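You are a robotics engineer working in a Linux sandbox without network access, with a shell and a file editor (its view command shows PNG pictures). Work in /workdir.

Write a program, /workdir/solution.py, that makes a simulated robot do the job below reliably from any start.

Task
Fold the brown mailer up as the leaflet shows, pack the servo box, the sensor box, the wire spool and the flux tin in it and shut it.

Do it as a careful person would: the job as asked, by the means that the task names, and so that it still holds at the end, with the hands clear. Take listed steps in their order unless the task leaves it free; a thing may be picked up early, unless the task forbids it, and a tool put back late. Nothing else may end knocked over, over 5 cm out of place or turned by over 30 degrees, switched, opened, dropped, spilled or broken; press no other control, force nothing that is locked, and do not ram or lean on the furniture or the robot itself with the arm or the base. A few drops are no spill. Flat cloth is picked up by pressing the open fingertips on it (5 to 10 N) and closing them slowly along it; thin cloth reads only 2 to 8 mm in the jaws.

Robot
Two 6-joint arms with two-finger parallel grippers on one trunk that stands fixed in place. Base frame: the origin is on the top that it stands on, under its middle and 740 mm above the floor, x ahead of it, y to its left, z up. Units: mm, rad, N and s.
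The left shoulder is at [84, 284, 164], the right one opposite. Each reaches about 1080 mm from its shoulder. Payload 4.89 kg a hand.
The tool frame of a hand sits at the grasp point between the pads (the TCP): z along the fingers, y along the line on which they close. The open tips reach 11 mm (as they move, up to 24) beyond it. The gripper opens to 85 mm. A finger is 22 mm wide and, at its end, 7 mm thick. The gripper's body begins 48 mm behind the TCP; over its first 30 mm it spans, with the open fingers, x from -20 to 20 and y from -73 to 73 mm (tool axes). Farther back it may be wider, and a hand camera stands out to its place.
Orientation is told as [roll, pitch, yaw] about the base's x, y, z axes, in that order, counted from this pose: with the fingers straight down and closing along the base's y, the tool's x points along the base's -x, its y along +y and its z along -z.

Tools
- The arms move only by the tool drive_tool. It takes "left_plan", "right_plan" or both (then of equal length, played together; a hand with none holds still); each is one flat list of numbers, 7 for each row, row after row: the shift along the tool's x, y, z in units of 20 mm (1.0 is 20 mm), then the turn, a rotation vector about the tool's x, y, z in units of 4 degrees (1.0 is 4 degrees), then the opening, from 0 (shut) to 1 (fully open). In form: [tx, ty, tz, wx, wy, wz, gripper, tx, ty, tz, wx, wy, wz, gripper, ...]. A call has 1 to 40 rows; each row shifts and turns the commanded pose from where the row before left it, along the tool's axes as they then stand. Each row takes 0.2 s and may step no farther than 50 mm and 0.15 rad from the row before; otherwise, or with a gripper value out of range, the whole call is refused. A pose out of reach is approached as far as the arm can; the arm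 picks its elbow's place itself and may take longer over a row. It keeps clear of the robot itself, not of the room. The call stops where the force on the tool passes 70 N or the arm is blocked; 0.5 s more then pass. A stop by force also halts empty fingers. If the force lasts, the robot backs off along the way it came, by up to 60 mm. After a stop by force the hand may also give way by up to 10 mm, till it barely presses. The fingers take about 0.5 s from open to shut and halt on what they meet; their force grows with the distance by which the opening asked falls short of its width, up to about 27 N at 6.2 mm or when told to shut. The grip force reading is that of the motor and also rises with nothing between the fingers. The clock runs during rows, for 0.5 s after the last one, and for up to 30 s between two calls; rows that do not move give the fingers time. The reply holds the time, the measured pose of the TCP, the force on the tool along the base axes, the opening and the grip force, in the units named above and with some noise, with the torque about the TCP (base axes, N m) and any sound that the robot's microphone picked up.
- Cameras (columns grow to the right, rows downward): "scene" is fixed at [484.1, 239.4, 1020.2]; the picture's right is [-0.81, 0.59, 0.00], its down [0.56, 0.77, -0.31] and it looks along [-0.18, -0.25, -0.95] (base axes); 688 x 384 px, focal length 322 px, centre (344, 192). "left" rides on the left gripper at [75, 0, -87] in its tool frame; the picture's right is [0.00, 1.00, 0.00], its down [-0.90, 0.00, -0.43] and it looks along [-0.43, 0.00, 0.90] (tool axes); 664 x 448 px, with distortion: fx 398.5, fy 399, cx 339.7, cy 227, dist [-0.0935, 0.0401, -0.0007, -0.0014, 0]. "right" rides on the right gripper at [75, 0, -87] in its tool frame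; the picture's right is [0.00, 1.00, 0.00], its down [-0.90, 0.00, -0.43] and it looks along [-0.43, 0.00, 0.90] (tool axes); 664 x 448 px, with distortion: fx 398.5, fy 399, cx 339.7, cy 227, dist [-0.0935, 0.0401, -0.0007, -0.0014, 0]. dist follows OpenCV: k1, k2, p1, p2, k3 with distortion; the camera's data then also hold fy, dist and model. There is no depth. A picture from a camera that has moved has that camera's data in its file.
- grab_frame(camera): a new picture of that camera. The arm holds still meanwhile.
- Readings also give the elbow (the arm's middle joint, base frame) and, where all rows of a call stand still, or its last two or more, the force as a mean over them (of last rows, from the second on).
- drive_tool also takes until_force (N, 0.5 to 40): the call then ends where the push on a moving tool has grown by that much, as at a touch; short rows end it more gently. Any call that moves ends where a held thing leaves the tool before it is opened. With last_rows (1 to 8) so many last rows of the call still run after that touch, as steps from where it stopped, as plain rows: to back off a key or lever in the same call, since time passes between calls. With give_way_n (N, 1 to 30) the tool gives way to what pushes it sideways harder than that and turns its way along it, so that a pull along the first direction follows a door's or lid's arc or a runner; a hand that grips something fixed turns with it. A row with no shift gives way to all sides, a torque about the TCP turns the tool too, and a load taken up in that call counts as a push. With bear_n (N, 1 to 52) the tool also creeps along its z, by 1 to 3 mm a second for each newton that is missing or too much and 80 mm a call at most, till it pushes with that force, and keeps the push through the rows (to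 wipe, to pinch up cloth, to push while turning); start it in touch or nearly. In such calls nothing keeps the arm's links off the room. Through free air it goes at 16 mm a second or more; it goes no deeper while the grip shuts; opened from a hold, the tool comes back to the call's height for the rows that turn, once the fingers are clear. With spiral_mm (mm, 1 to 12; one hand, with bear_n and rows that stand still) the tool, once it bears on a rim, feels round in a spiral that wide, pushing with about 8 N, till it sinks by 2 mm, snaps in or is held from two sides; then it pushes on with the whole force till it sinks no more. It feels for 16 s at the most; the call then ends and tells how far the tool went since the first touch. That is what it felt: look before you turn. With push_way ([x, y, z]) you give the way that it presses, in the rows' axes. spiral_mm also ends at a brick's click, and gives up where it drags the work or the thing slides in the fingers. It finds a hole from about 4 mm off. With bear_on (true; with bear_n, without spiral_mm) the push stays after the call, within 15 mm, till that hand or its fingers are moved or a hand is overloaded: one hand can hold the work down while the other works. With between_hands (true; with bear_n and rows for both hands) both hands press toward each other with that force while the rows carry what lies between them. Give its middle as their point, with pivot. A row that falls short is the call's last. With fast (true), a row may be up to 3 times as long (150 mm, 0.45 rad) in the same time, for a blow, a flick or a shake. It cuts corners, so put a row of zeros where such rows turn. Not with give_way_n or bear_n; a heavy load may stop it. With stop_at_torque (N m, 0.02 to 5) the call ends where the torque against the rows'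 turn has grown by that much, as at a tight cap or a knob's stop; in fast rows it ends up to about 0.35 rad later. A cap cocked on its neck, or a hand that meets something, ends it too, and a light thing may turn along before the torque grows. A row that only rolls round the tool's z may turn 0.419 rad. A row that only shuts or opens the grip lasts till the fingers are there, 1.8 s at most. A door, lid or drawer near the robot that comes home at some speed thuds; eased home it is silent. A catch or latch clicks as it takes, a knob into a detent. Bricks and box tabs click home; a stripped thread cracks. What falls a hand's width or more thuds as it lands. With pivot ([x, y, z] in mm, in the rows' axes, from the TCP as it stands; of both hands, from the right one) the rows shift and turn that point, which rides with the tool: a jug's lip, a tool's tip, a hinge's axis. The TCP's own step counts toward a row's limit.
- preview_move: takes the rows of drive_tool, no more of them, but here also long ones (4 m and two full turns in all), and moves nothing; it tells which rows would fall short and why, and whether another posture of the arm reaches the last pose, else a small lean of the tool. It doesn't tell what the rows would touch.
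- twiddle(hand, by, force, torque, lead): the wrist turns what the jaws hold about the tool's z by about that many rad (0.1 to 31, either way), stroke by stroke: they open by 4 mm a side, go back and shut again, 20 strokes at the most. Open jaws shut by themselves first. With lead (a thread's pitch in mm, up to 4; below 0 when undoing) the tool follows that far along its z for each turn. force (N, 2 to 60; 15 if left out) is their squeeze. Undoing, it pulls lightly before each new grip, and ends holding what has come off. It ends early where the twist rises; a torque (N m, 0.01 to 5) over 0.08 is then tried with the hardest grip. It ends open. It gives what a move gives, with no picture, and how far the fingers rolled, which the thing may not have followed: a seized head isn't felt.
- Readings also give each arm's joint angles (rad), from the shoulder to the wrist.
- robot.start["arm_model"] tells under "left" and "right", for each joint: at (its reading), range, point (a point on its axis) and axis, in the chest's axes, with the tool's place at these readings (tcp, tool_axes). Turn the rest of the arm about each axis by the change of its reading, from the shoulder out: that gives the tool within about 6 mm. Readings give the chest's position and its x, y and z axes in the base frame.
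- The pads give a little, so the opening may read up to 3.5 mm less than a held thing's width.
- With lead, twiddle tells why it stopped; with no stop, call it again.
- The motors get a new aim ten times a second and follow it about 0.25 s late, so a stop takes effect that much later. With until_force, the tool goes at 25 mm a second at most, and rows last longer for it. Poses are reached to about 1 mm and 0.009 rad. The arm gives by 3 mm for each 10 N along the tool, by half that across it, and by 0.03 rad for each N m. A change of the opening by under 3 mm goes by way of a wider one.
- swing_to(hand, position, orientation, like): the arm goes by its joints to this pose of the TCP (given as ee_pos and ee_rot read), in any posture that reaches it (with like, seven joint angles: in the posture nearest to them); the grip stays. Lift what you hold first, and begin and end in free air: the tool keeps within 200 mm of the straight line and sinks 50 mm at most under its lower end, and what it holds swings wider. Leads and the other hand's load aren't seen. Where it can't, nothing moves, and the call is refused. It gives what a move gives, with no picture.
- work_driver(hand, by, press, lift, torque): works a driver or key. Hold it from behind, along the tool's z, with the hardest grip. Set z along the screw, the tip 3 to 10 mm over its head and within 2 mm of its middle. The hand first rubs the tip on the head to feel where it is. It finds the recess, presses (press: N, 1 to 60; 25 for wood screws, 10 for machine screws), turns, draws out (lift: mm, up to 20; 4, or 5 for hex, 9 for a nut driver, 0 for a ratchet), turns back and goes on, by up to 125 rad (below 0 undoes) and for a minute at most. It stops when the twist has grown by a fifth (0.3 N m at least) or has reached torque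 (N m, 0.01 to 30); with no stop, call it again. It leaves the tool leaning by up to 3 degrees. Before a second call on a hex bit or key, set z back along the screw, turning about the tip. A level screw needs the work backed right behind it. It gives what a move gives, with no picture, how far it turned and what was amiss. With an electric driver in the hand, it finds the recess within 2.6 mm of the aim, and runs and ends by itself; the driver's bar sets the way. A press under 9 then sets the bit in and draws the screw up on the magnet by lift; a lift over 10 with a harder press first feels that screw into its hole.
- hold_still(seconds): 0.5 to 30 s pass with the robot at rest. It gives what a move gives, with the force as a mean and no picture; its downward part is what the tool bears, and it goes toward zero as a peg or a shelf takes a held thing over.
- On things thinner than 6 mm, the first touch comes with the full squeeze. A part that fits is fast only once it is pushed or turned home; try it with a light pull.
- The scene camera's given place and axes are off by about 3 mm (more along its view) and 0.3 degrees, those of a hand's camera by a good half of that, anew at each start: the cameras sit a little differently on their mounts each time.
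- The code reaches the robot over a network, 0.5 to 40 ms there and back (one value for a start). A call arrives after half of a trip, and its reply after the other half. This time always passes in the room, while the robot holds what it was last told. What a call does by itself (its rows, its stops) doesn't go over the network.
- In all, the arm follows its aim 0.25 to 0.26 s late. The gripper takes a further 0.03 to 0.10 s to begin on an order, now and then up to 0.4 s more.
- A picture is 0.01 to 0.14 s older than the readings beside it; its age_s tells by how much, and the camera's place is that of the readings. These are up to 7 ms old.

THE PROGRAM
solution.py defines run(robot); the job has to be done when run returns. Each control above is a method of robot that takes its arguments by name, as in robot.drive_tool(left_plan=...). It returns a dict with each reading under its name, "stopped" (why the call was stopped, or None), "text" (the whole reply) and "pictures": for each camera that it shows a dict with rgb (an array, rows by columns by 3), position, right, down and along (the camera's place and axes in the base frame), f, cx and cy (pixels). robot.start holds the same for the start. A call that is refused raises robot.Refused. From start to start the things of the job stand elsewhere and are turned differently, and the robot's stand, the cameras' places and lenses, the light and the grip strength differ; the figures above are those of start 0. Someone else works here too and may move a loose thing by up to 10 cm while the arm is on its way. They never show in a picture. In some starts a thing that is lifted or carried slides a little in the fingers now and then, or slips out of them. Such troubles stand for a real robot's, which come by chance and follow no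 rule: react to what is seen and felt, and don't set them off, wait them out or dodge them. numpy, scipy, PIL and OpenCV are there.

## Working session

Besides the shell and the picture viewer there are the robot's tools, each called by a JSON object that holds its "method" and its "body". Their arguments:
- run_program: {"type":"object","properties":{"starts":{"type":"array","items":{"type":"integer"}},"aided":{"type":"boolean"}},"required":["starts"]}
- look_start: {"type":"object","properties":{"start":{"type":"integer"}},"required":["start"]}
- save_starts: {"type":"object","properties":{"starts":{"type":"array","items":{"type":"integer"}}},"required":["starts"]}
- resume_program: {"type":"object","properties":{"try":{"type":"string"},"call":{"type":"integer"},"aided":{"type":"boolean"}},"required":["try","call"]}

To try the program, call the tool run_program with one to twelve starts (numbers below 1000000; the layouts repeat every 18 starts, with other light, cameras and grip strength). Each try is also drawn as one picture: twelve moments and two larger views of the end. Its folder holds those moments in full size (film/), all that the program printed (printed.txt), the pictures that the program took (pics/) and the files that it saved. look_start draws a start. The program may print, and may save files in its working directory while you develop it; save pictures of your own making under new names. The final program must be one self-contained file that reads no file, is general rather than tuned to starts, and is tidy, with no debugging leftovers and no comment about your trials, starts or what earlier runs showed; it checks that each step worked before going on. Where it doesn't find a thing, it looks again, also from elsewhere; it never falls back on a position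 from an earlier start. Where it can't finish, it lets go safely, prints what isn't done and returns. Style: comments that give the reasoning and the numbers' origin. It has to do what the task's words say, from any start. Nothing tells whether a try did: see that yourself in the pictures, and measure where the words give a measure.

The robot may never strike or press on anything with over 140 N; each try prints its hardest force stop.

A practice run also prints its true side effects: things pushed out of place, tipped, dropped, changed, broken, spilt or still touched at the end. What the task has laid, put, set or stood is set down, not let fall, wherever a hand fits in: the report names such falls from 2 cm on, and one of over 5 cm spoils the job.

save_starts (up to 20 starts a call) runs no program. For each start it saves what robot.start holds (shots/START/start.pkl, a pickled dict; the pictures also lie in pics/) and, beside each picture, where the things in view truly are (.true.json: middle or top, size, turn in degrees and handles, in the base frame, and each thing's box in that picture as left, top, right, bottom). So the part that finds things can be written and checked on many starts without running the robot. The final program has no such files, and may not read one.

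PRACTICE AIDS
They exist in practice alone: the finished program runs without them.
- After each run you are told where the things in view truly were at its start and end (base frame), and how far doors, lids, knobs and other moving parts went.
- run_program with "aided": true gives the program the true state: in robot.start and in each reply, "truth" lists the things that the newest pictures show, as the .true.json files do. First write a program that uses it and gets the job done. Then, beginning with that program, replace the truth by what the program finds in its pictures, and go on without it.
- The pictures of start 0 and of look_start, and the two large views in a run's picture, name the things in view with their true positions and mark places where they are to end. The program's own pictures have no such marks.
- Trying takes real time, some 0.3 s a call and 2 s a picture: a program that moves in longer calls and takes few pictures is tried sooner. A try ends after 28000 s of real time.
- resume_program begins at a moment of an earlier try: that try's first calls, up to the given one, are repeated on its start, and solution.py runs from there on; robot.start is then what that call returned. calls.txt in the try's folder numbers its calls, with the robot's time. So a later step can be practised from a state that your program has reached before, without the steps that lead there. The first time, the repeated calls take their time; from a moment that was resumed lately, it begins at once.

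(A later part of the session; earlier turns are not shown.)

```bash
cd /workdir && cat src/10_math.py src/20_arm.py src/30_mailer.py
```

```text
import copy
import functools
import itertools
import re

import cv2
import numpy as np
from scipy import ndimage
from scipy.sparse import csr_matrix
from scipy.sparse.csgraph import dijkstra
from scipy.spatial.transform import Rotation

# Units: mm, N, s; angles of hinges and tool leans in degrees, all others in rad.
EX, EY, EZ = np.eye(3)
HANDS = ("left", "right")
OTHER = {"left": "right", "right": "left"}
TOOL_DOWN = np.diag([-1.0, 1.0, -1.0])  # the tool's axes at roll = pitch = yaw = 0


class Trouble(Exception):
    """A step cannot be done, or did not work."""


def unit(v):
    v = np.asarray(v, float)
    return v / np.linalg.norm(v, axis=-1, keepdims=True)


def length(v):
    return np.sqrt(np.einsum("...i,...i", v, v))


def turn(axis, degrees):
    return Rotation.from_rotvec(np.asarray(axis, float) * np.radians(degrees)).as_matrix()


def heading(degrees):
    return np.array([np.cos(np.radians(degrees)), np.sin(np.radians(degrees)), 0.0])


def wrap(degrees, period=360.0):
    return (degrees + period / 2) % period - period / 2


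def tool_axes(camera_side, lean=0.0, lean_side=0.0):
    """Axes of a tool that points down with its camera toward one heading, and whose
    wrist is then leant by so many degrees toward another."""
    x = heading(camera_side)
    upright = np.column_stack([x, np.cross(-EZ, x), -EZ])
    return turn(np.cross(EZ, heading(lean_side)), lean) @ upright


# ---------------------------------------------------------------------------- the arms
# Link lengths and joint ranges are those of robot.start["arm_model"]. The left arm is
# the right one's mirror image, so the formulas are written for the right one.
ARM_BASE = np.array([60.0, -420.0, 164.0])
UPPER_ARM, FOREARM, SIDE_STEP, WRIST_STEP, WRIST_TO_TCP = 425.0, 392.0, 134.0, 100.0, 242.0
JOINT_RANGE = np.array([[-2.967, 2.967], [-1.658, 1.954], [0.035, 2.862],
                        [-1.151, 4.764], [-2.967, 2.967], [-3.054, 3.054]])
MIRROR = {"right": np.ones(3), "left": np.array([1.0, -1.0, 1.0])}
FULL_OPENING, FOOT_RADIUS = 85.0, 75.0


def _arm_plane(q1):
    zero = np.zeros_like(q1)
    return (np.stack([np.cos(q1), np.sin(q1), zero], -1),
            np.stack([-np.sin(q1), np.cos(q1), zero], -1))


def _dot(a, b):
    return np.einsum("...i,...i", a, b)


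def inverse_kinematics(hand, p, R):
    """Joint angles (elbow up) for arrays of TCP poses, and the slack that is left to the
    nearest joint stop or stretched posture (rad; below 0 if the pose is out of reach)."""
    m = MIRROR[hand]
    x, z = R[..., 0] * m, R[..., 2] * m
    w = p * m - WRIST_TO_TCP * z - ARM_BASE
    radius = np.hypot(w[..., 0], w[..., 1])
    q1 = np.arctan2(w[..., 1], w[..., 0]) - np.arcsin(SIDE_STEP / np.maximum(radius, 140))
    out, side = _arm_plane(q1)
    q5 = np.arccos(np.clip(_dot(z, side), -1, 1))
    pitch = np.arctan2(-_dot(z, out), -z[..., 2])
    step = out * np.cos(pitch)[..., None] - EZ * np.sin(pitch)[..., None]
    q6 = np.arctan2(_dot(x, np.cross(step, z)), -_dot(x, step))
    a, b = _dot(w - WRIST_STEP * step, out), (w - WRIST_STEP * step)[..., 2]
    cos3 = (a * a + b * b - UPPER_ARM ** 2 - FOREARM ** 2) / (2 * UPPER_ARM * FOREARM)
    q3 = np.arccos(np.clip(cos3, -1, 1))
    q2 = np.arctan2(a, b) - np.arctan2(FOREARM * np.sin(q3), UPPER_ARM + FOREARM * np.cos(q3))
    q = np.stack([q1, q2, q3, q2 + q3 - pitch, q5, q6], -1)
    return q, np.minimum(joint_slack(q), (radius - 175) / 100)


def joint_slack(q):
    stops = np.minimum(q - JOINT_RANGE[:, 0], JOINT_RANGE[:, 1] - q).min(-1) - 0.06
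    # With a straight elbow or wrist small tool steps need fast joints.
    singular = np.minimum(q[..., 2] - 0.4, 1.2 - np.abs(q[..., 4] - np.pi / 2))
    return np.minimum(stops, singular)


# The links are wrapped in balls: (link, place along it from 0 to 1, radius).
LINK_BALLS = ([("foot", t, 72) for t in (0.15, 0.55, 1)] + [("shoulder", t, 64) for t in (0.5, 1.1)]
              + [("upper", t, 52) for t in np.linspace(0.15, 0.85, 6)]
              + [("elbow", t, 60) for t in (-0.1, 0.45, 0.9)]
              + [("fore", t, 42) for t in np.linspace(0.15, 0.87, 7)]
              + [("wrist1", t, 45) for t in (-0.12, 0.45, 1)]
              + [("wrist2", t, 45) for t in (-0.25, 0.4, 1)]
              + [("flange", t, 44) for t in (-0.15, 0.5)])
LINK_RADII = np.array([r for _, _, r in LINK_BALLS], float)
LINK_NAMES = np.array([name for name, _, _ in LINK_BALLS])
LINK_ENDS = {"foot": (0, 1), "shoulder": (1, 2), "upper": (2, 3), "elbow": (3, 4), "fore": (4, 5),
             "wrist1": (5, 6), "wrist2": (6, 7), "flange": (7, 8)}
LINK_WEIGHTS = np.array([(1 - t) * np.eye(9)[LINK_ENDS[name][0]] + t * np.eye(9)[LINK_ENDS[name][1]]
                         for name, t, _ in LINK_BALLS])
LOW_LINKS = np.isin(LINK_NAMES, ("foot", "shoulder", "upper"))
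FIXED_LINKS = LINK_NAMES == "foot"
WRIST_LINKS = np.isin(LINK_NAMES, ("wrist1", "wrist2", "flange"))


def forward_kinematics(hand, q):
    """TCP position, tool axes and the centres of the link balls for arrays of joint angles."""
    q1, q2, q3, q4, q5, q6 = (q[..., i, None] for i in range(6))
    out, side = _arm_plane(q[..., 0])
    pitch = q2 + q3 - q4
    step = out * np.cos(pitch) - EZ * np.sin(pitch)
    z = side * np.cos(q5) - (out * np.sin(pitch) + EZ * np.cos(pitch)) * np.sin(q5)
    x = np.cross(step, z) * np.sin(q6) - step * np.cos(q6)
    base = ARM_BASE + 0 * out
    shoulder = base + 138 * side
    upper_end = shoulder + UPPER_ARM * (out * np.sin(q2) + EZ * np.cos(q2))
    elbow = upper_end - 131 * side
    wrist1 = elbow + FOREARM * (out * np.sin(q2 + q3) + EZ * np.cos(q2 + q3))
    wrist2 = wrist1 + 127 * side
    wrist3 = wrist2 + WRIST_STEP * step
    balls = LINK_WEIGHTS @ np.stack([base * [1, 1, 0], base, shoulder, upper_end, elbow, wrist1, wrist2, wrist3,
                                     wrist3 + 100 * z], -2)
    m = MIRROR[hand]
    x, z, p = x * m, z * m, (wrist3 + WRIST_TO_TCP * z) * m
    return p, np.stack([x, np.cross(z, x), z], -1), balls * m


def tip_reach(opening):
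    """How far the fingertips stand beyond the TCP: they swing on links 57 mm long, from
    11 mm when open to 24 mm when shut."""
    return 10.9 + (np.sqrt(57.15 ** 2 - (opening / 2 - 4.9) ** 2) - 43.04) * 0.942


PAD_BALLS = 12  # the first balls of the gripper are its pads, which are meant to touch things


@functools.lru_cache(64)
def gripper_balls(opening):
    """Centres (tool axes) and radii of balls that wrap the gripper and its camera."""
    y, e = opening / 2, tip_reach(opening)
    swing = 0.8 * (1 - opening / FULL_OPENING)
    knuckle = np.array([0, 30.6 + 31.5 * np.cos(swing), -84 + 28 * np.sin(swing), 14])
    heel = np.array([0, y + 24, e - 58, 13])
    finger = [(x, y + dy, e - back, r) for dy, back, r in ((3, 4.5, 4.5), (7, 15, 7), (7, 30, 8))
              for x in (r - 11, 11 - r)]
    finger += [(0, y + 15, e - 47, 13.5), heel, (heel + knuckle) / 2, knuckle]
    finger += [(x, (y + 21) / 2, (e - 122) / 2, 12) for x in (-8, 8)] + [(0, 22, -84, 20)]
    balls = [(x, s * across, z, r) for x, across, z, r in finger for s in (-1, 1)]
    balls += [(0, 0, -68, 18), (0, 0, -120, 41), (0, 0, -160, 42), (-40, 0, -92, 21), (-40, 0, -112, 21),
              (80, 0, -92, 23), (52, 0, -112, 15)]
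    balls = np.array(balls, float)
    return balls[:, :3], balls[:, 3]


@functools.lru_cache(64)
def rough_gripper_balls(opening):
    """A few bigger balls, for first siftings."""
    y = opening / 2
    balls = np.array([(0, s * across, z, r) for s in (-1, 1) for across, z, r in ((y + 5, -8, 13), (y / 2 + 32, -58, 20))]
                     + [(0, 0, -115, 43), (0, 0, -160, 42), (-38, 0, -102, 23), (80, 0, -92, 23)], float)
    return balls[:, :3], balls[:, 3]


def place_gripper(p, R, opening, rough=False):
    centres, radii = (rough_gripper_balls if rough else gripper_balls)(opening)
    return p[..., None, :] + centres @ np.swapaxes(R, -1, -2), radii


def ball_gap(a, ra, b, rb):
    """Least gap between two sets of balls (their leading dimensions broadcast)."""
    # One product gives all the squared distances: (a, a.a, 1) times (-2b, 1, b.b).
    left, right = np.ones(a.shape[:-1] + (5,), np.float32), np.ones(b.shape[:-2] + (5, b.shape[-2]), np.float32)
    left[..., :3], left[..., 3] = a, _dot(a, a)
    right[..., :3, :], right[..., 4, :] = -2 * np.swapaxes(b, -1, -2), _dot(b, b)
    gaps = (left.reshape(-1, 5) @ right).reshape(a.shape[:-1] + rb.shape) if b.ndim == 2 else left @ right
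    gaps = np.sqrt(np.abs(gaps, out=gaps), out=gaps).reshape(gaps.shape[:-2] + (len(ra) * len(rb),))
    gaps -= (ra[:, None] + rb).astype(np.float32).ravel()
    return gaps.min(-1).astype(float)


# ---------------------------------------------------------------------------- the mailer
class Slab:
    """A convex outline in the x-y plane of a frame, so thick to either side."""

    def __init__(self, origin, axes, outline, half):
        self.origin, self.axes, self.half = np.asarray(origin, float), axes, half
        self.outline = np.asarray(outline, float)
        edges = np.roll(self.outline, -1, 0) - self.outline
        normals = unit(edges[:, ::-1] * [1, -1])
        if normals[0] @ (self.outline[0] - self.outline.mean(0)) < 0:
            normals = -normals
        self.normals, self.offsets = normals, _dot(normals, self.outline)
        facing = np.vstack([axes[:, 2], normals @ axes[:, :2].T])
        self.planes = np.column_stack([facing, facing @ self.origin + np.r_[0, self.offsets]])

    def at(self, x, y, z=0.0):
        return self.origin + self.axes @ [x, y, z]

    def corners(self, z=0.0):
        return self.origin + self.outline @ self.axes[:, :2].T + z * self.axes[:, 2]

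    def distance(self, points):
        heights = self.planes[:, :3] @ points.reshape(-1, 3).T - self.planes[:, 3:]
        beside, above = heights[1:].max(0), np.abs(heights[0]) - self.half
        outside = np.sqrt(np.maximum(beside, 0) ** 2 + np.maximum(above, 0) ** 2)
        return (outside + np.minimum(np.maximum(beside, above), 0)).reshape(points.shape[:-1])


def rectangle(x0, x1, y0, y1):
    return [(x0, y0), (x1, y0), (x1, y1), (x0, y1)]


def slab_gap(slabs, centres, radii):
    distance = np.full(centres.shape[:-1], 1e3)
    for slab in slabs:
        distance = np.minimum(distance, slab.distance(centres))
    return (distance - radii).min(-1)


# The blank, as measured in the hand cameras' pictures. Its frame has the origin under the
# middle of the floor panel, x along the long side and y toward the lid.
CARD = 3.0
WALL_Y, SIDE_X, EAR_X, WING_X = 56.4, 93.2, 90.0, 82.0
WALL_HEIGHT = 58.1
LID_Y, TUCK_Y, TUCK_END = 114.4, 224.1, 277.0
TOP_X, INNER_X, INNER_END = 151.3, 158.2, 214.0
DOUBLE_WALL_X = SIDE_X - (INNER_X - TOP_X) / 2
BOX_HEIGHT = WALL_HEIGHT + CARD
SIDES = (1, -1)


def _panels():
    """name: (parent, a point of its crease, the way it points from there, outline)."""
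    tuck = [(78, TUCK_Y), (78, 255), (75, 266), (67, 274), (56, TUCK_END)]
    panels = {
        "floor": (None, (0, 0), (0, 1), rectangle(-SIDE_X, SIDE_X, -WALL_Y, WALL_Y)),
        "front": ("floor", (0, -WALL_Y), (0, -1), rectangle(-EAR_X, EAR_X, -WALL_Y - WALL_HEIGHT, -WALL_Y)),
        "back": ("floor", (0, WALL_Y), (0, 1), rectangle(-EAR_X, EAR_X, WALL_Y, LID_Y)),
        "lid": ("back", (0, LID_Y), (0, 1), rectangle(-83, 83, LID_Y, TUCK_Y)),
        "tuck": ("lid", (0, TUCK_Y), (0, 1), tuck + [(-x, y) for x, y in tuck[::-1]]),
    }
    ear = np.array([(EAR_X, 60), (141.5, 60), (141.5, 97), (117, 111), (EAR_X, 112)])
    wing = np.array([(WING_X, 116), (100, 123), (110, 131), (120, 143), (132, 165), (132, 202), (WING_X, 219)])
    inner = np.array([(INNER_X, -54), (INNER_END, -51), (INNER_END, 51), (INNER_X, 54)])
    for s in SIDES:
        flip = np.array([s, 1])
        panels["front ear", s] = ("front", (s * EAR_X, -86), (s, 0), ear * flip * [1, -1])
        panels["back ear", s] = ("back", (s * EAR_X, 86), (s, 0), ear * flip)
        panels["wing", s] = ("lid", (s * WING_X, 180), (s, 0), wing * flip)
        panels["outer", s] = ("floor", (s * SIDE_X, 0), (s, 0), rectangle(SIDE_X, TOP_X, -58, 58) * flip)
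        panels["top", s] = (("outer", s), (s * TOP_X, 0), (s, 0), rectangle(TOP_X, INNER_X, -54, 54) * flip)
        panels["inner", s] = (("top", s), (s * INNER_X, 0), (s, 0), inner * flip)
    return panels


PANELS = _panels()
FLAT = {name: 0.0 for name in PANELS}


def fold_up(folds, origin=np.zeros(3), axes=np.eye(3)):
    """The panels as slabs for these crease angles. Each slab keeps the flat blank's x and y
    as its own coordinates, and its z points out of the card's inner face."""
    slabs = {}
    for name, (parent, crease, way, outline) in PANELS.items():
        if parent is None:
            slabs[name] = Slab(origin + axes[:, 2] * CARD / 2, axes, outline, CARD / 2)
        else:
            R = slabs[parent].axes @ turn((way[1], -way[0], 0), folds[name])
            slabs[name] = Slab(slabs[parent].at(*crease) - R @ [*crease, 0], R, outline, CARD / 2)
    return slabs


def rim_points(folds):
    """Points along the outlines of all panels, in the mailer's frame."""
    points = []
    for slab in fold_up(folds).values():
        corners = slab.corners()
        for a, b in zip(corners, np.roll(corners, -1, 0)):
            points += list(np.linspace(a, b, int(length(b - a) / 40) + 1, endpoint=False))
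    return np.array(points)


def placed(places, points):
    """Points of the mailer's frame in the base frame, for an array of places (x, y, yaw)."""
    axes = Rotation.from_rotvec(np.radians(places[:, 2:]) * EZ).as_matrix()
    return places[:, None] * [1, 1, 0] + points @ np.swapaxes(axes, 1, 2), axes


class Mailer:
    """Where the mailer stands on the table, and how far each crease is folded."""

    def __init__(self, x, y, yaw, folds=FLAT):
        self.origin, self.yaw, self.folds = np.array([x, y, 0.0]), wrap(yaw), dict(folds)
        self.place, self.axes = np.array([x, y, self.yaw]), turn(EZ, yaw)

    def moved(self, x, y, yaw):
        return Mailer(x, y, yaw, self.folds)

    def folded(self, changes):
        return Mailer(*self.origin[:2], self.yaw, {**self.folds, **changes})

    def slabs(self):
        return fold_up(self.folds, self.origin, self.axes)

    def to_base(self, p, R):
        return self.origin + p @ self.axes.T, self.axes @ R

    def from_base(self, p):
        return (p - self.origin) @ self.axes
```

```bash
cd /workdir && cat src/40_plan.py src/50_robot.py src/52_view.py src/54_room.py
```

```text
# ---------------------------------------------------------------------------- keeping clear
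# Gaps to be kept (mm). The robot stops an arm short of its own parts, so these need more
# room than the contact alone would.
ROOM_GAP, CARD_GAP, SELF_GAP, HANDS_GAP = 15.0, 3.0, 25.0, 14.0

# The camera mast between the arms: a foot and a bracket (balls), and a pole that leans backward.
MAST_FOOT = np.array([(0, 0, 20, 54), (0, 0, 60, 40), (-60, 0, 95, 32), (-20, 0, 95, 32), (25, 0, 95, 32)], float)
POLE_START, POLE_WAY, POLE_RADIUS = np.array([-12.0, 0, 110]), unit([-0.245, 0, 1]), 22.0


def mast_gap(centres, radii):
    offset = centres - POLE_START
    pole = length(offset - np.maximum(offset @ POLE_WAY, 0)[..., None] * POLE_WAY) - POLE_RADIUS - radii
    return np.minimum(pole.min(-1), ball_gap(centres, radii, MAST_FOOT[:, :3], MAST_FOOT[:, 3]))


class Room:
    """The table top, the walls, and the things that stand on the table, all as slabs."""

    def __init__(self, table, walls, things):
        self.table, self.walls, self.things = table, walls, things

    def on_table(self, points):
        """How far points lie inside the table's edges."""
        return (self.table.offsets - ((points - self.table.origin) @ self.table.axes[:, :2]) @ self.table.normals.T).min(-1)

    def card_slack(self, points):
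        """By how much arrays of the mailer's rim points keep more than the due gap to what stands about.
        Flat card passes under the mast's foot."""
        radii = np.full(points.shape[-2], ROOM_GAP * 0.8)
        raised = points.reshape(-1, len(radii), 3)[0, :, 2] > 2 * CARD
        feet = np.hypot(points[..., 0] - ARM_BASE[0], np.abs(points[..., 1]) + ARM_BASE[1]) - FOOT_RADIUS - radii
        slack = np.minimum(slab_gap(self.walls + self.things, points, radii), feet.min(-1))
        return np.minimum(slack, mast_gap(points[..., raised, :], radii[raised])) if raised.any() else slack

    def arm_slack(self, hand, q, opening, rough=False):
        """By how much arrays of postures keep more than the due gaps to the room and to the
        arm's own links (mm); also their balls, those of the gripper first."""
        p, R, links = forward_kinematics(hand, q)
        grip, grip_radii = place_gripper(p, R, opening, rough)
        balls, radii = np.concatenate([grip, links], -2), np.r_[grip_radii, LINK_RADII]
        none = np.zeros(len(grip_radii), bool)
        moving, low, far = ~np.r_[none, FIXED_LINKS], np.r_[none, LOW_LINKS], np.r_[~none, WRIST_LINKS]
        moving_balls, moving_radii = balls[..., moving, :], radii[moving]
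        slack = np.minimum.reduce([
            slab_gap(self.walls, moving_balls, moving_radii) - ROOM_GAP,
            slab_gap(self.things, moving_balls, moving_radii) - ROOM_GAP / 2,
            (moving_balls[..., 2] - moving_radii)[..., 4 if rough else PAD_BALLS:].min(-1) - CARD_GAP,
            mast_gap(moving_balls, moving_radii) - ROOM_GAP,
            ball_gap(balls[..., far, :], radii[far], balls[..., low, :], radii[low]) - SELF_GAP,
            100 * joint_slack(q)])
        return slack, balls, radii

    def pose_slack(self, hand, p, R, opening, rough=False):
        q, reach = inverse_kinematics(hand, p, R)
        slack, balls, radii = self.arm_slack(hand, q, opening, rough)
        return np.minimum(slack, 100 * reach), q, balls, radii


# Roughly how far (mm) the outermost part moves when each joint turns by 1 rad.
JOINT_SWEEP = np.array([700.0, 750, 550, 300, 260, 110])


def joint_line(a, b, spacing):
    steps = int(np.ceil(length((b - a) * JOINT_SWEEP) / spacing)) + 1
    return a + np.linspace(0, 1, steps + 1)[:, None] * (b - a)


def find_path(hand, start, goal, slack_of):
    """Postures from start to goal, joined by straight lines in joint space, along which
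    slack_of stays positive; None if there are none. A lazy road map: the shortest chain of
    random stopovers is tried, and its blocked legs are struck out."""
    ends = np.array([start, goal])
    end_slack = np.minimum(slack_of(ends) - 1, 0)

    def clear(a, b):
        line = joint_line(a, b, 14)
        # An end that is in a tight spot may be left or entered as long as it gets no tighter.
        near = length((line[:, None] - ends) * JOINT_SWEEP) < 150
        return bool(np.all(slack_of(line) >= (near * end_slack).min(1)))

    if clear(start, goal):
        return [start, goal]
    rng = np.random.default_rng(0)
    for count, spread in ((120, 1.0), (300, 2.0)):
        p, R, _ = forward_kinematics(hand, start + rng.uniform(-0.3, 1.3, (count, 1)).clip(0, 1) * (goal - start))
        p = p + rng.normal(size=(count, 3)) * 60 * spread + EZ * rng.uniform(0, 200, (count, 1))
        R = Rotation.from_rotvec(rng.normal(size=(count, 3)) * 0.15 * spread).as_matrix() @ R
        q, reach = inverse_kinematics(hand, p, R)
        nodes = np.vstack([ends, q[(reach > 0) & (slack_of(q) > 5)]])
        cost = length((nodes[:, None] - nodes) * JOINT_SWEEP) + 60
        tried = set()
        for _ in range(250):
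            before = dijkstra(cost, indices=1, return_predecessors=True)[1]
            if before[0] < 0:
                break
            chain = [0]
            while chain[-1] != 1:
                chain.append(before[chain[-1]])
            for i, j in zip(chain, chain[1:]):
                if (i, j) not in tried and not clear(nodes[i], nodes[j]):
                    cost[i, j] = cost[j, i] = 0
                    break
                tried.add((i, j))
            else:
                return list(nodes[chain])
    return None


# ---------------------------------------------------------------------------- driving
class Arms:
    """The robot's controls in terms of poses in the base frame.

    drive_tool's rows step on from the pose last commanded, not from the measured one, so
    that pose is kept here; its distance from the measured one is what loads a contact."""

    def __init__(self, robot):
        self.robot, self.reply, self.carrying = robot, robot.start, False
        self.aim = {hand: self.pose(hand) for hand in HANDS}
        self.opening = {hand: min(self.width(hand), FULL_OPENING) for hand in HANDS}

    def pose(self, hand):
        R = Rotation.from_euler("xyz", self.reply[hand + "_ee_rot"]).as_matrix() @ TOOL_DOWN
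        return np.array(self.reply[hand + "_ee_pos"], float), R

    def joints(self, hand):
        return np.delete(self.reply[hand + "_joint angles"], 2)  # the third of the seven is a dummy

    def width(self, hand):
        return self.reply[hand + "_gripper_width"]

    def force(self, hand):
        return np.array(self.reply.get(hand + "_mean force", self.reply[hand + "_force"]), float)

    def balls(self, hand):
        p, R, links = forward_kinematics(hand, self.joints(hand))
        grip, radii = place_gripper(p, R, min(self.width(hand), FULL_OPENING))
        return np.vstack([grip, links]), np.r_[radii, LINK_RADII]

    def drive(self, hand, poses, opening=None, step=45.0, rest=0, **options):
        """Go through the poses in straight lines, in rows of at most step mm, then stand
        for so many rows. Returns whether a touch that was asked for ended the move."""
        if opening is not None:
            self.opening[hand] = float(np.clip(opening, 0, FULL_OPENING))
        grip, aims = self.opening[hand] / FULL_OPENING, self._row_aims(self.aim[hand], poses, step)
        aims += [aims[-1] if aims else self.aim[hand]] * rest
        while aims:
            batch, rows = aims[:40], []
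            for (p, R), (q, Q) in zip([self.aim[hand]] + batch, batch):
                rows += [*(R.T @ (q - p) / 20), *(Rotation.from_matrix(R.T @ Q).as_rotvec(degrees=True) / 4), grip]
            self.reply = self.robot.drive_tool(**{hand + "_plan": [float(x) for x in rows]}, **options)
            self.aim[hand], stopped = batch[-1], self.reply["stopped"]
            if not stopped and length(self.pose(hand)[0] - self.aim[hand][0]) < 16:
                aims = aims[40:]
                continue
            self.aim[hand] = self.pose(hand)
            if stopped and "as much as was asked" in stopped:
                return True
            if not stopped or "left the tool" not in stopped or self.carrying:
                raise Trouble(f"the {hand} arm did not get through: {stopped or 'it fell short'}")
            # Card that springs off the fingers is taken for a dropped thing: go on from there.
            row = re.search(r"row (\d+)", stopped)
            aims = self._row_aims(self.aim[hand], aims[(int(row[1]) if row else len(batch)) - 1:], max(step, 8))
        return False

    @staticmethod
    def _row_aims(start, poses, step):
        aims = [start]
        for q, Q in poses:
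            p, R = aims[-1]
            twist = Rotation.from_matrix(R.T @ Q).as_rotvec()
            # Rows may be 50 mm and 0.15 rad long; slow rows also turn slowly.
            count = int(np.ceil(max(length(q - p) / step, length(twist) / min(0.14, 0.03 + step / 100), 1e-6)))
            aims += [(p + t * (q - p), R @ Rotation.from_rotvec(t * twist).as_matrix()) for t in np.arange(1, count + 1) / count]
        return aims[1:]

    def shift(self, hand, by, **options):
        p, R = self.aim[hand]
        return self.drive(hand, [(p + by, R)], **options)

    def follow(self, hand, path, opening=None, step=45.0):
        """Drive along a path of postures."""
        poses = []
        for a, b in zip(path, path[1:]):
            p, R, _ = forward_kinematics(hand, joint_line(a, b, 5))
            turned = Rotation.from_matrix(np.swapaxes(R[:-1], 1, 2) @ R[1:]).magnitude()
            rows = np.r_[0, np.cumsum(np.maximum(length(np.diff(p, axis=0)) / (0.88 * step), turned / 0.12))]
            marks = np.searchsorted(rows, np.linspace(0, rows[-1], int(rows[-1]) + 2)[1:] - 1e-9)
            poses += [(p[i], R[i]) for i in marks]
        self.drive(hand, poses, opening, step)

    def wait(self, seconds):
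        while seconds >= 0.5:
            self.reply = self.robot.hold_still(seconds=min(seconds, 30.0))
            seconds -= 30.0

    def picture(self, camera):
        return self.robot.grab_frame(camera=camera)["pictures"][camera]


# ---------------------------------------------------------------------------- pictures
MAST_BALLS = np.vstack([MAST_FOOT, [(*(POLE_START + t * POLE_WAY), POLE_RADIUS) for t in np.arange(0, 1100, 22.0)]])


def ramp(values, low, high):
    return np.clip((values - low) / (high - low), 0, 1)


def hidden(eye, rays, balls, radii):
    """Which unit rays from an eye meet one of the balls. Those round the eye itself are left out."""
    offsets = balls - eye
    far = length(offsets) > radii + 14
    return (rays @ offsets[far].T > np.sqrt(_dot(offsets, offsets) - np.minimum(radii, length(offsets)) ** 2 + 1e-6)[far]).any(-1)


class View:
    """A picture without its lens's distortion and its colour cast, sorted by colour.

    Colours are told by two logarithmic ratios, which do not change with brightness. Against the robot's own
    grey parts, green over red and blue over green read about (0.16, -0.04) on the table and
    (-0.15, -0.22) on card; the packing board is a little richer than card."""

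    def __init__(self, picture, balls, radii, camera):
        self.camera, self.eye = camera, np.array(picture["position"], float)
        self.axes = np.array([picture[name] for name in ("right", "down", "along")], float)
        self.focal = np.array([picture["f"], picture.get("fy", picture["f"])], float)
        self.centre = np.array([picture["cx"], picture["cy"]]) - 0.5
        rgb = np.ascontiguousarray(picture["rgb"][..., :3])
        if "dist" in picture:
            lens = np.array([[self.focal[0], 0, self.centre[0]], [0, self.focal[1], self.centre[1]], [0, 0, 1]])
            rgb = cv2.undistort(rgb, lens, np.array(picture["dist"], float))
        self.size = rgb.shape[1::-1]
        balls, radii = np.vstack([balls, MAST_BALLS[:, :3]]), np.r_[radii, MAST_BALLS[:, 3]]
        rays = self.rays(4)
        self.free = 1 - self.enlarged(hidden(self.eye, rays, balls, radii + 4))
        self.free[[0, 1, -2, -1]], self.free[:, [0, 1, -2, -1]] = 0, 0
        logs = np.log(cv2.GaussianBlur(rgb.astype(np.float32), (0, 0), 0.8) + 4)
        ratios = np.diff(logs, axis=2)
        grey = self.enlarged(hidden(self.eye, rays, balls[:-len(MAST_BALLS)], 0.55 * radii[:-len(MAST_BALLS)])) > 0.5
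        self.ratios = ratios - (np.median(ratios[grey], 0) if grey.sum() > 300 else 0)
        self.light = logs.mean(2)
        a, b = self.ratios[..., 0], self.ratios[..., 1]
        warmth, off_hue = -0.56 * a - 0.83 * b, np.abs(0.83 * a - 0.56 * b)
        self.brown = ramp(warmth, 0.07, 0.19) * ramp(off_hue - 0.25 * warmth, 0.14, 0.06) * ramp(warmth, 0.85, 0.7)
        self.green = ramp(a, 0.05, 0.11) * ramp(b - 0.5 * a, 0.04, -0.02)

    def rays(self, step):
        """Unit rays through the middles of blocks of pixels."""
        columns, rows = [(np.arange(n // step) + 0.5) * n / (n // step) - 0.5 for n in self.size]
        pixels = (np.stack(np.meshgrid(columns, rows), -1) - self.centre) / self.focal
        return unit(pixels @ self.axes[:2] + self.axes[2])

    def enlarged(self, blocks):
        return cv2.resize(blocks.astype(np.float32), self.size)

    def project(self, points):
        local = (points - self.eye) @ self.axes.T
        return local[..., :2] / np.maximum(local[..., 2:], 1e-2) * self.focal + self.centre

    def read(self, image, points):
        """An image's values where these points appear, 0 outside of it."""
        pixels = self.project(points).clip(-9, 4000).astype(np.float32)
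        rows = -(-pixels[..., 0].size // 1000)
        values = cv2.remap(image.astype(np.float32, copy=False), np.resize(pixels, (rows, 1000, 2)), None, cv2.INTER_LINEAR)
        return values.ravel()[:pixels[..., 0].size].reshape(pixels.shape[:-1])

    def outline(self, points, shrink=1):
        """The hull of some points' images, for OpenCV's drawing with 4 bits of fraction."""
        pixels = (self.project(points) + 0.5) / shrink - 0.5
        return cv2.convexHull(np.round(16 * pixels.clip(-4000, 4000)).astype(np.int32))

    def cover(self, points):
        """Leave out what the hull of these points hides."""
        if ((points - self.eye) @ self.axes[2]).min() > 1:
            cv2.fillConvexPoly(self.free, self.outline(points), 0, shift=4)


# ---------------------------------------------------------------------------- finding the room
# Sizes as measured in the pictures.
TABLE = np.array([850.0, 1200.0])
BOARD, BOARD_TOP = np.array([190.0, 240.0]), 8.0
LEAFLET_WIDTH, LEAFLET_FOOT, LEAFLET_SLOPE = 420.0, 96.0, np.array([0, 170.0, 265.0])
MAP_REACH = 1250.0


def top_view(views, evidence, cell, height=0.0):
    """The views' mean evidence on a level plane, as a square map round the base frame's origin (rows along x)."""
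    steps = np.arange(-MAP_REACH, MAP_REACH + cell / 2, cell)
    points = np.stack([*np.meshgrid(steps, steps, indexing="ij"), np.full((len(steps),) * 2, height)], -1)
    total = sum(view.read(evidence(view) * view.free, points) for view in views)
    return total / np.maximum(sum(view.read(view.free, points) for view in views), 1)


def best_place(evidence, cell, outlines, yaws, border=0.0):
    """The (x, y, yaw) at which some outlines gather most evidence on a map while a border round
    them gathers least, and the mean evidence that they gather there."""
    half = int((max(length(np.asarray(o)).max() for o in outlines) + border) / cell) + 2
    rows, columns = [np.flatnonzero((evidence > 0.3).any(axis)) for axis in (1, 0)]
    if not len(rows):
        return np.zeros(3), 0.0
    corner = np.maximum([rows[0] - half, columns[0] - half], 0)
    evidence, best = evidence[corner[0]:rows[-1] + half, corner[1]:columns[-1] + half].astype(np.float32), (-np.inf,)
    for yaw in yaws:
        shape = np.zeros((2 * half + 1,) * 2, np.float32)
        for outline in outlines:
            corners = (np.asarray(outline) @ turn(EZ, yaw)[:2, :2].T / cell + half)[:, ::-1]
            cv2.fillConvexPoly(shape, np.round(16 * corners).astype(np.int32), 1, shift=4)
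        around = cv2.dilate(shape, np.ones((2 * int(border / cell) + 1,) * 2)) - shape
        scores = cv2.filter2D(evidence, -1, shape - 0.7 * around, borderType=cv2.BORDER_CONSTANT) / shape.sum()
        best = max(best, (scores.max(), yaw, np.unravel_index(scores.argmax(), scores.shape)))
    return np.array([*((corner + best[2]) * cell - MAP_REACH), best[1]]), best[0]


def climb(score, start, steps, rounds=4):
    """A local maximum of a function of arrays of places, by grids that get finer."""
    offsets = np.array(sorted(itertools.product((-1, 0, 1), repeat=len(start)), key=np.count_nonzero))
    place, steps = np.array(start, float), np.array(steps, float)
    for _ in range(40):
        scores = score(place + offsets * steps)
        place = place + offsets[scores.argmax()] * steps
        if scores.argmax() == 0:
            steps, rounds = steps / 2, rounds - 1
            if not rounds:
                break
    return place, scores.max()


def centred(size):
    return rectangle(-size[0] / 2, size[0] / 2, -size[1] / 2, size[1] / 2)


def find_table(views):
    # What is neither green nor brown may still lie on the table, so it counts for less.
    evidence = top_view(views, lambda v: v.green + 0.4 * v.brown - 0.5 * (1 - v.green - v.brown), 10.0)
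    yaw = best_place(evidence, 10.0, [centred(TABLE)], range(0, 180, 4))[0][2]
    place = best_place(evidence, 10.0, [centred(TABLE)], yaw + np.arange(-3, 3.1, 0.5))[0]
    return Slab(place * [1, 1, 0], turn(EZ, place[2]), centred(TABLE), 0.0)


def leaflet_slab(place):
    axes = turn(EZ, place[2])
    up = axes @ unit(LEAFLET_SLOPE)
    return Slab(place * [1, 1, 0] - LEAFLET_FOOT * axes[:, 1], np.column_stack([axes[:, 0], up, np.cross(axes[:, 0], up)]),
                rectangle(-LEAFLET_WIDTH / 2, LEAFLET_WIDTH / 2, 0, length(LEAFLET_SLOPE)), 5.0)


def find_leaflet(views, table):
    """The leaflet leans back on its stand. It has to hide the table wherever that looks white, and nowhere where it looks green."""
    maps = []
    for view in views:
        rays = view.rays(4)
        on_table = view.enlarged(table.distance(view.eye + rays * (view.eye[2] / np.maximum(-rays[..., 2:], 1e-3))) < 1)
        green = view.green * view.free > 0.5
        table_light = np.median(view.light[green]) if green.sum() > 2000 else np.median(view.light) - 0.6
        white = (1 - view.green - view.brown) * ramp(view.light - table_light, 0.2, 0.45)
        maps.append(cv2.GaussianBlur(((white * on_table - 1.5 * view.green) * view.free).astype(np.float32), (0, 0), 3))

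    def score(places, count):
        across, up = np.meshgrid(*[(np.arange(n) + 0.5) / n for n in (count + count // 3, count)])
        face = np.outer(across.ravel() - 0.5, EX) * LEAFLET_WIDTH + np.outer(up.ravel(), LEAFLET_SLOPE) - LEAFLET_FOOT * EY
        points, axes = placed(places, face)
        normals, total = axes @ unit(np.cross(EX, LEAFLET_SLOPE)), 0
        for view, image in zip(views, maps):
            # Each point stands for as much of the table as its piece of the leaflet hides.
            rays = points - view.eye
            area = np.abs(_dot(rays, normals[:, None])) / length(rays) * np.minimum(view.eye[2] / np.maximum(-rays[..., 2], 1), 2) ** 2
            total = total + (view.read(image, points) * area).mean(1)
        return total

    spots = [table.at(x, y)[:2] for x in np.arange(-330, 331, 44) for y in np.arange(-400, 401, 50)]
    facing = np.degrees(np.arctan2(*table.axes[1::-1, 0])) + 90
    places = np.array([(*spot, facing + side + off) for spot in spots for side in (0, 180) for off in range(-45, 46, 15)])
    starts = places[np.argsort(-score(places, 6))[:4]]
    return max((climb(lambda p: score(p, 18), start, (20, 20, 6)) for start in starts), key=lambda found: found[1])


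def brown_map(views, table, height):
    def evidence(view):
        return view.brown - view.green - 0.3 * (1 - view.green - view.brown)
    steps = np.arange(-MAP_REACH, MAP_REACH + 2.5, 5.0)
    near = table.distance(np.stack([*np.meshgrid(steps, steps, indexing="ij"), np.zeros((len(steps),) * 2)], -1)) < 150
    return top_view(views, evidence, 5.0, height) * near


def find_blank(views, table):
    outlines = [panel[3] for panel in PANELS.values()]
    return best_place(brown_map(views, table, CARD), 5.0, outlines, range(0, 360, 5), 15.0)


def find_board(views, table, mailer):
    views = [copy.copy(view) for view in views]
    for view in views:
        view.free = view.free.copy()
        for slab in mailer.slabs().values():
            view.cover(slab.corners())
    return best_place(brown_map(views, table, BOARD_TOP), 5.0, [centred(BOARD)], range(0, 180, 4), 15.0)


def walls_by(table, leaflet, board):
    """The table stands in a corner of the room: one wall is behind the leaflet, the other at the packing board's end."""
    walls = []
    for axis, toward in ((0, heading(leaflet[2] + 90)), (1, board * [1, 1, 0] - table.origin)):
        out = table.axes[:, axis] * np.sign(table.axes[:, axis] @ toward)
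        walls.append(Slab(table.origin + out * (TABLE[axis] / 2 + 500), np.column_stack([np.cross(EZ, out), EZ, out]),
                          rectangle(-3000, 3000, -100, 2000), 500.0))
    return walls
```

```bash
cd /workdir && sed -n 1,300p src/60_moves.py
```

```text
# ---------------------------------------------------------------------------- moves
TIP = np.array([11.0, 4.7, 23.8])  # half width, half thickness and reach of the shut fingertips


# A crease that is held for some seconds keeps this share of its bend and springs back by the rest.
SET_SHARE = 0.59
GRIP_HEIGHT = 5.0  # of the fingertips above the foot of a thing that they pick up


class Move:
    """One way for one hand to do a piece of work, as key poses in the mailer's frame. It comes
    in from free air at the first key and is back in free air at the last.

    A key is (position, axes, folds): folds are the crease angles that the mailer has then."""

    def __init__(self, keys, opening=0.0, touches=(), cost=0.0, clamps=False, **details):
        self.p, self.R = np.array([k[0] for k in keys]), np.array([k[1] for k in keys])
        self.folds = [k[2] for k in keys]
        self.openings = np.broadcast_to(opening, len(keys))
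        self.opening, self.touches, self.cost, self.clamps = self.openings.max(), touches, cost, clamps
        self.snug = 0.0  # how much the gripper's balls overstate it in a place where it is known to fit
        self.entry = self.p, self.R  # differs for a hold that moves its panel once it has it
        self.__dict__.update(details)

    def poses(self, mailer, entering=False):
        return list(zip(*mailer.to_base(*(self.entry if entering else (self.p, self.R)))))


def card_slack(slabs, p, R, opening, touches=()):
    """By how much a gripper keeps more than its due gap from the card and the table. Its pads
    are left out for the panels that they are meant to touch, and for those that lie flat."""
    balls, radii = place_gripper(p, R, opening)
    raised = {name: slab for name, slab in slabs.items() if slab.corners()[:, 2].max() > CARD}
    free = [slab for name, slab in raised.items() if name not in touches]
    touched = [slab for name, slab in raised.items() if name in touches]
    heights = balls[..., 2] - radii
    return np.minimum.reduce([slab_gap(free, balls, radii) - CARD_GAP,
                              slab_gap(touched, balls[..., PAD_BALLS:, :], radii[PAD_BALLS:]),
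                              heights[..., PAD_BALLS:].min(-1) - CARD - CARD_GAP,
                              10 * (heights.min(-1) + 1.5)])


def tip_against(R, point, way, opening=0.0, finger=0):
    """The TCP position at which the fingertips, pushing that way, just touch a point: both of
    them shut, or one (at plus or minus y) of the open hand."""
    along, half = R.T[:2] @ way, TIP[:2] / [1, 1 + abs(finger)]
    corner = R[:, :2] @ (half * np.tanh(4 * along))
    corner += way * (half @ np.abs(along) - corner @ way)
    return point - corner - R @ [0, finger * (opening / 2 + half[1]), tip_reach(opening)]


def flap_tool(outward, lean=0.0, sideways=0.0, spin=0.0):
    """Tool axes for work on a flap: the flat side of the fingers faces the flap, the wrist
    leans away from it and sideways along its crease."""
    out = heading(outward)
    return turn(np.cross(EZ, out), lean) @ turn(out, sideways) @ tool_axes(outward + spin)


def pushing(folds, slab, way, edge, R, overlap, rides, *finger):
    """The key at which the fingers push a panel at the point edge of its free rim, reaching
    past the rim by overlap. If the rim rides on fingers that stand steeper than the panel,
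    the overlap is taken along them."""
    rim, inward = slab.at(*edge, -CARD / 2), slab.axes[:, 2]
    along = slab.axes[:, :2] @ way
    if rides and R[:, 2] @ inward < 0:
        across = np.cross(along, inward)
        along = -unit(R[:, 2] - across * (R[:, 2] @ across))
        inward = np.cross(across, along)
    return tip_against(R, rim - overlap * along, inward, *finger), R, folds


def backed_off(key, by, folds=None):
    """The key moved by a vector, or by a distance back along the fingers."""
    p, R, own = key
    return p + (by if np.ndim(by) else -by * R[:, 2]), R, folds or own


def pressing(tips, R, opening, cost, folds=None, touches=()):
    key = tips - tip_reach(opening) * R[:, 2], R, folds
    above = backed_off(key, 8 * EZ)
    return Move([backed_off(above, 90), backed_off(above, 30), above, key], opening, touches, cost)


def presses(name, xs, ys, opening):
    """Ways to hold the blank by pressing a panel on the table with both fingertips, which are
    spread so that it cannot swivel round them."""
    moves, panel = [], fold_up(FLAT)[name]
    for x, y, side, lean in itertools.product(xs, ys, range(0, 360, 30), (0, 15, -15, 28, -28, 40, -40)):
        R = tool_axes(side, lean, side)
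        tips = np.array([x, y, CARD + TIP[0] * abs(np.sin(np.radians(lean)))])
        both = tips[:2] + np.outer(SIDES, R[:2, 1]) * opening / 2
        if (both @ panel.normals.T - panel.offsets).max() < -12:
            moves.append(pressing(tips, R, opening, abs(lean) / 20))
    return moves


def clamps(points, along, opening, leans=(0, 15, 30, -15, -30)):
    """Ways to hold the mailer by gripping an upright wall that runs along a heading, with the fingertips
    at one of some points."""
    moves = []
    for point, camera, lean in itertools.product(points, (0, 180), leans):
        R = tool_axes(along + camera, lean, along)
        key = point - TIP[2] * R[:, 2], R, None
        moves.append(Move([backed_off(key, 100), backed_off(key, 55), backed_off(key, 15), key], opening,
                          cost=abs(lean) / 25, clamps=True))
    return moves


def ear_clamps(folds, s):
    """The back wall sags under the lid, and then its ears stand too high for a side flap to be rolled over
    them. These holds take it by one ear and set it upright."""
    holds = clamps([(s * EAR_X, y, 24) for y in (26, 36)], 90, 24, (0, -10, -20, -30, -40))
    crease, sag = np.array([0, WALL_Y, CARD / 2]), turn(EX, folds["back"] - 90)
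    for hold in holds:
        hold.entry = crease + (hold.p - crease) @ sag.T, sag @ hold.R
    return holds


ON_FLOOR = presses("floor", (-54, -27, 0, 27, 54), (-28, 0, 28), 54)
ON_SIDE_FLAPS = [hold for s in SIDES for hold in presses(("inner", s), (s * 185,), (-10, 10), 54)]
ON_LID = presses("lid", (-30, 0, 30), (180, 200), 54)
ON_FRONT = clamps([(x, -WALL_Y, 28) for x in (-50, -28, 28, 50)], 0, 26)
ON_DOUBLE_WALL = {s: clamps([(s * DOUBLE_WALL_X, y, 28) for y in (0, -20, 20)], 90, 36) for s in SIDES}


def picks(folds, names, edges, angle, newtons):
    """Ways to start a flap that lies flat: the fingertips press on its rim, toward its crease
    (or pair of creases), and take it up by friction. The lift itself is done by feel."""
    moves, out = [], np.array([*PANELS[names[-1]][2], 0.0])
    outward, raised = np.degrees(np.arctan2(out[1], out[0])), {**folds, **{n: angle / len(names) for n in names}}
    crease = np.mean([PANELS[n][1] for n in names], 0)
    for edge, sideways, spin in itertools.product(edges, (0, 12, -12, 24, -24), (0, 180)):
        R = flap_tool(outward, 0, sideways, spin)
        low = np.array([0, 0, TIP[1] * abs(np.sin(np.radians(sideways)))]) - TIP[2] * R[:, 2] + TIP[0] * out
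        start = np.array([*edge, 0.0]) + low + 6 * out + 6 * EZ, R, folds
        end = fold_up(raised)[names[-1]].at(*edge, -CARD / 2) + low, R, raised
        free = backed_off(end, 28 * out)
        moves.append(Move([backed_off(start, 60 * EZ), start, end, free, backed_off(free, 40 * EZ)], touches=names,
                          cost=abs(sideways) / 12, angle=angle, out=out, radius=(edge - crease) @ out[:2], newtons=newtons))
    return moves


def between(folds, changes, count):
    """So many steps of folds, ending at the changed ones."""
    return [{**folds, **{name: folds[name] + t * (angle - folds[name]) for name, angle in changes.items()}}
            for t in np.arange(1, count + 1) / count]


def sweeps(stages, peak, ways, touches, rides=True, heights=None, leave=16, turn_within=1.8, opening=0.0):
    """Moves that push a flap through a list of stages, each (folds, the panel pushed, how far
    from the flap's rim), and pause at the peak one. Each way is (a point of the rim, the
    tool's axes at the start and at the peak, a cost)."""
    slabs = [fold_up(folds)[name] for folds, name, _ in stages]
    way = PANELS[stages[0][1]][2]
    first_push, last_push = slabs[0].axes[:, 2], slabs[-1].axes[:, 2]
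    normals = np.array([slab.axes[:, 2] for slab in slabs])
    turned = np.r_[0, np.cumsum(length(np.diff(normals, axis=0)))]
    turned = np.minimum(turned / min(turn_within, 0.75 * turned[peak]), 1)
    moves = []
    for edge, first, last, cost in ways:
        twist = Rotation.from_matrix(last @ first.T).as_rotvec()
        tools = Rotation.from_rotvec(turned[:, None] * twist).as_matrix() @ first
        finger = -np.sign(first[:2, 1] @ way) if opening else 0
        keys = [pushing(folds, slab, way, edge, R, overlap, rides, opening, finger)
                for (folds, _, overlap), slab, R in zip(stages, slabs, tools)]
        if heights is not None:
            keys = [(p * [1, 1, 0] + EZ * (h + TIP @ np.abs(R[2])), R, folds) for (p, R, folds), h in zip(keys, heights)]
        near = backed_off(keys[0], -16 * unit(first_push * [1, 1, 0] if first_push[2] > 0 else first_push))
        free = backed_off(keys[-1], -leave * last_push)
        moves.append(Move([backed_off(near, 60), near] + keys + [free, backed_off(free, 70)], opening, touches,
                          cost=cost, peak=peak + 2))
    return moves


def stages_of(name, overlap, folds, changes, count, last_overlap=None):
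    overlaps = np.linspace(overlap, overlap if last_overlap is None else last_overlap, count + 1)[1:]
    return [(f, name, o) for f, o in zip(between(folds, changes, count), overlaps)]


# A wall stays upright only after it was bent to 150 degrees. From 135 on its ears meet the side
# flaps and have to bend backward, which takes 11 N; the arm gives by 3 degrees' worth under that.
WALL_OVERBEND, EARS_FOULED = 153.0, -30.0


def overbent(folds, wall):
    return {**folds, wall: WALL_OVERBEND, **{(wall + " ear", s): EARS_FOULED for s in SIDES}}


def sprung_back(folds, before):
    return {name: SET_SHARE * angle if angle != before[name] else angle for name, angle in folds.items()}


def front_pushes(folds):
    """At the end the fingertips slide toward the crease, so that they press nearly straight down."""
    over, peak = {**folds, "front": 130}, overbent(folds, "front")
    there = [(folds, "front", 11)] + stages_of("front", 11, folds, over, 8) + stages_of("front", 11, over, peak, 3, 19)
    back = stages_of("front", 19, peak, sprung_back(peak, folds), 4, 11)
    ways = [((x, -WALL_Y - WALL_HEIGHT), *[flap_tool(-90, lean, sideways, spin)] * 2, abs(sideways) / 12 + abs(lean - 15) / 20)
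            for x, lean, sideways, spin in itertools.product((-50, -30, 30, 50), (0, 15, 30), (0, 20, -20), (0, 180))]
    return sweeps(there + back, len(there) - 1, ways, ["front"])


LID_STOPPED = 82.0  # how steep the lid stands while it leans on the holding hand


def _lid_raised(folds, count, angle):
    """A push on the far end of a chain of panels bends the crease with the longest lever, and the
    others only give a little."""
    loaded = {**folds, "back": folds["back"] + 12, "lid": folds["lid"] + 9, "tuck": folds["tuck"] + 4}
    return [(folds, "tuck", 15), (loaded, "tuck", 15)] + stages_of("tuck", 15, loaded, {**loaded, "back": angle}, count)


def _lid_ways(leans, spins):
    return [((x, TUCK_END), flap_tool(90, lean, sideways, spin), flap_tool(90, last_lean, sideways, spin),
             abs(sideways) / 20 + abs(x) / 40)
            for x, (lean, last_lean), sideways, spin in itertools.product((0, -35, 35), leans, (0, 20, -20), spins)]


def back_raises(folds):
    """The back wall is raised by the lid and the tuck flap on it."""
    there = _lid_raised(folds, 8, 92)
    back = stages_of("tuck", 15, there[-1][0], {**folds, "back": SET_SHARE * 92}, 4)
    return sweeps(there + back, len(there) - 1, _lid_ways(((0, 0), (12, 12), (25, 25)), (0, 180)), ["tuck", "lid"])


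def back_overbends(folds):
    """The fingertips stand the lid up, slide down it and overbend the wall itself. The holding hand
    stops the lid meanwhile, so that it is bent backward and stays out of the way from then on."""
    there = _lid_raised(folds, 3, 84)
    up, slid = there[-1][0], {**folds, "back": 96, "lid": -4}
    over = {**slid, "back": 130, "lid": LID_STOPPED - 130}
    peak = {**overbent(folds, "back"), "lid": LID_STOPPED - WALL_OVERBEND}
    rest = sprung_back(peak, folds)
    eased = {**rest, "back": 120}
    there += ([({**up, "back": 88, "lid": 6}, "lid", 58), ({**slid, "back": 92, "lid": 2}, "lid", 110), (slid, "back", 174)]
              + stages_of("back", 174, slid, over, 3) + stages_of("back", 174, over, peak, 3, 184))
    back = (stages_of("back", 184, peak, eased, 3, 174) + [(eased, "lid", 130)] + stages_of("lid", 70, eased, rest, 3))
    return sweeps(there + back, len(there) - 1, _lid_ways(((25, 38), (38, 38), (25, 46), (38, 46)), (0, 30, -30, 90, -90)),
                  ["tuck", "lid", "back"], leave=50)


def lid_stops(folds):
    """Ways to press on the floor with shut fingers so that the lid meets the hand at about that steepness."""
    holds = []
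    for x, y, camera, lean, side in itertools.product((-40, 0, 40), (-21, -14, -7, 0), range(-150, 0, 30), (15, 22, 30), (-60, -90, -120)):
        R = tool_axes(camera, lean, side)
        holds.append(pressing(np.array([x, y, CARD + TIP[:2] @ np.abs(R[2, :2])]), R, 0.0, lean / 40))
    balls = place_gripper(np.array([h.p[3] for h in holds]), np.array([h.R[3] for h in holds]), 0.0)
    gaps = [slab_gap([slabs[name] for name in ("back", "lid", "tuck")], *balls)
            for slabs in (fold_up({**folds, "back": 150, "lid": steep - 150}) for steep in LID_STOPPED + np.array([-20, -10, 0, 10]))]
    return [hold for hold, gap in zip(holds, np.transpose(gaps)) if gap[:3].min() > 0 > gap[3]]


def ear_pushes(folds, name, angle=150):
    """An ear is pushed low down and with sinking fingertips, or it would pull its wall over backward."""
    s, toward, peak = name[1], np.sign(PANELS[name][1][1]), {**folds, name: angle}
    stages = ([(folds, name, 13)] + stages_of(name, 13, folds, peak, 10)
              + stages_of(name, 13, peak, sprung_back(peak, folds), 3))
    out, inward = (0 if s > 0 else 180), -s * toward
    leans = [(lean, aside) * 2 for lean, aside in ((0, 0), (15, 0), (28, 0), (40, 0), (20, 50), (20, -50))]
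    leans += [(lean, 0, 25, 45) for lean in (0, 20, 35)]
    ways = [((s * 141.5, toward * 74), tool_axes(side, lean, out + inward * aside), tool_axes(side, last_lean, out + inward * last_aside),
             (lean + last_lean) / 60) for (lean, aside, last_lean, last_aside), side in itertools.product(leans, range(0, 360, 30))]
    return sweeps(stages, 10, ways, [name], rides=False, heights=[20] * 7 + list(np.linspace(18, 8, 7)))


ROLL_OPENING, ASTRIDE = 56.0, 34.0


def _side_raised(folds, s, count):
    outer, top, inner = ("outer", s), ("top", s), ("inner", s)
    loaded = {**folds, outer: max(folds[outer], 12) + 2, top: folds[top] + 6, inner: folds[inner] + 5}
    return [(loaded, inner, 14)] + stages_of(inner, 14, loaded, {outer: 90}, count)


def side_raises(folds, s):
    """The side flap comes up about its innermost crease till it meets the ears."""
    there = _side_raised(folds, s, 6)
    back = stages_of(("inner", s), 14, there[-1][0], sprung_back(there[-1][0], folds), 3)
    ways = [((s * INNER_END, y), *[flap_tool(90 - 90 * s, lean, s * sideways, spin) for lean in (30, last_lean)],
             abs(sideways) / 12 + abs(y) / 12)
            for y, last_lean, sideways, spin in itertools.product((0, -12), (0, 15), (0, 12, 24, -12), (0, 180))]
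    return sweeps(there + back, len(there) - 1, ways, [("inner", s), ("top", s)])


def side_rolls(folds, s):
    """The inner finger of the open hand rolls the flap over the ears and down into the box. Pushed close to
    its creases, the flap bends at the first of them as far as it can; as it sinks, the finger drags toward
    its rim, which keeps the outer wall drawn in. Then the hand stands astride the double wall."""
    top, inner = ("top", s), ("inner", s)
    there = [(folds, inner, 14)] + _side_raised(folds, s, 3)
    for changes, overlaps, count in (({top: 92, inner: 14}, (14, 28), 5), ({top: 97, inner: 56}, (28, 8), 5)):
        there += stages_of(inner, overlaps[0], there[-1][0], changes, count, overlaps[1])
    ways = [((s * INNER_END, y), *[turn(EX, sideways) @ tool_axes(camera, lean, 90 - 90 * s) for lean in (first_lean, 0)],
             abs(sideways) / 12 + abs(y) / 12)
            for y, first_lean, sideways, camera in itertools.product((0, -10), (30, 20), (0, 10, 20, -10), (90, -90))]
    moves = []
    for move in sweeps(there, len(there) - 1, ways, [], turn_within=3.3, opening=ROLL_OPENING):
        keys = list(zip(move.p, move.R, move.folds))[:move.peak + 1]
```

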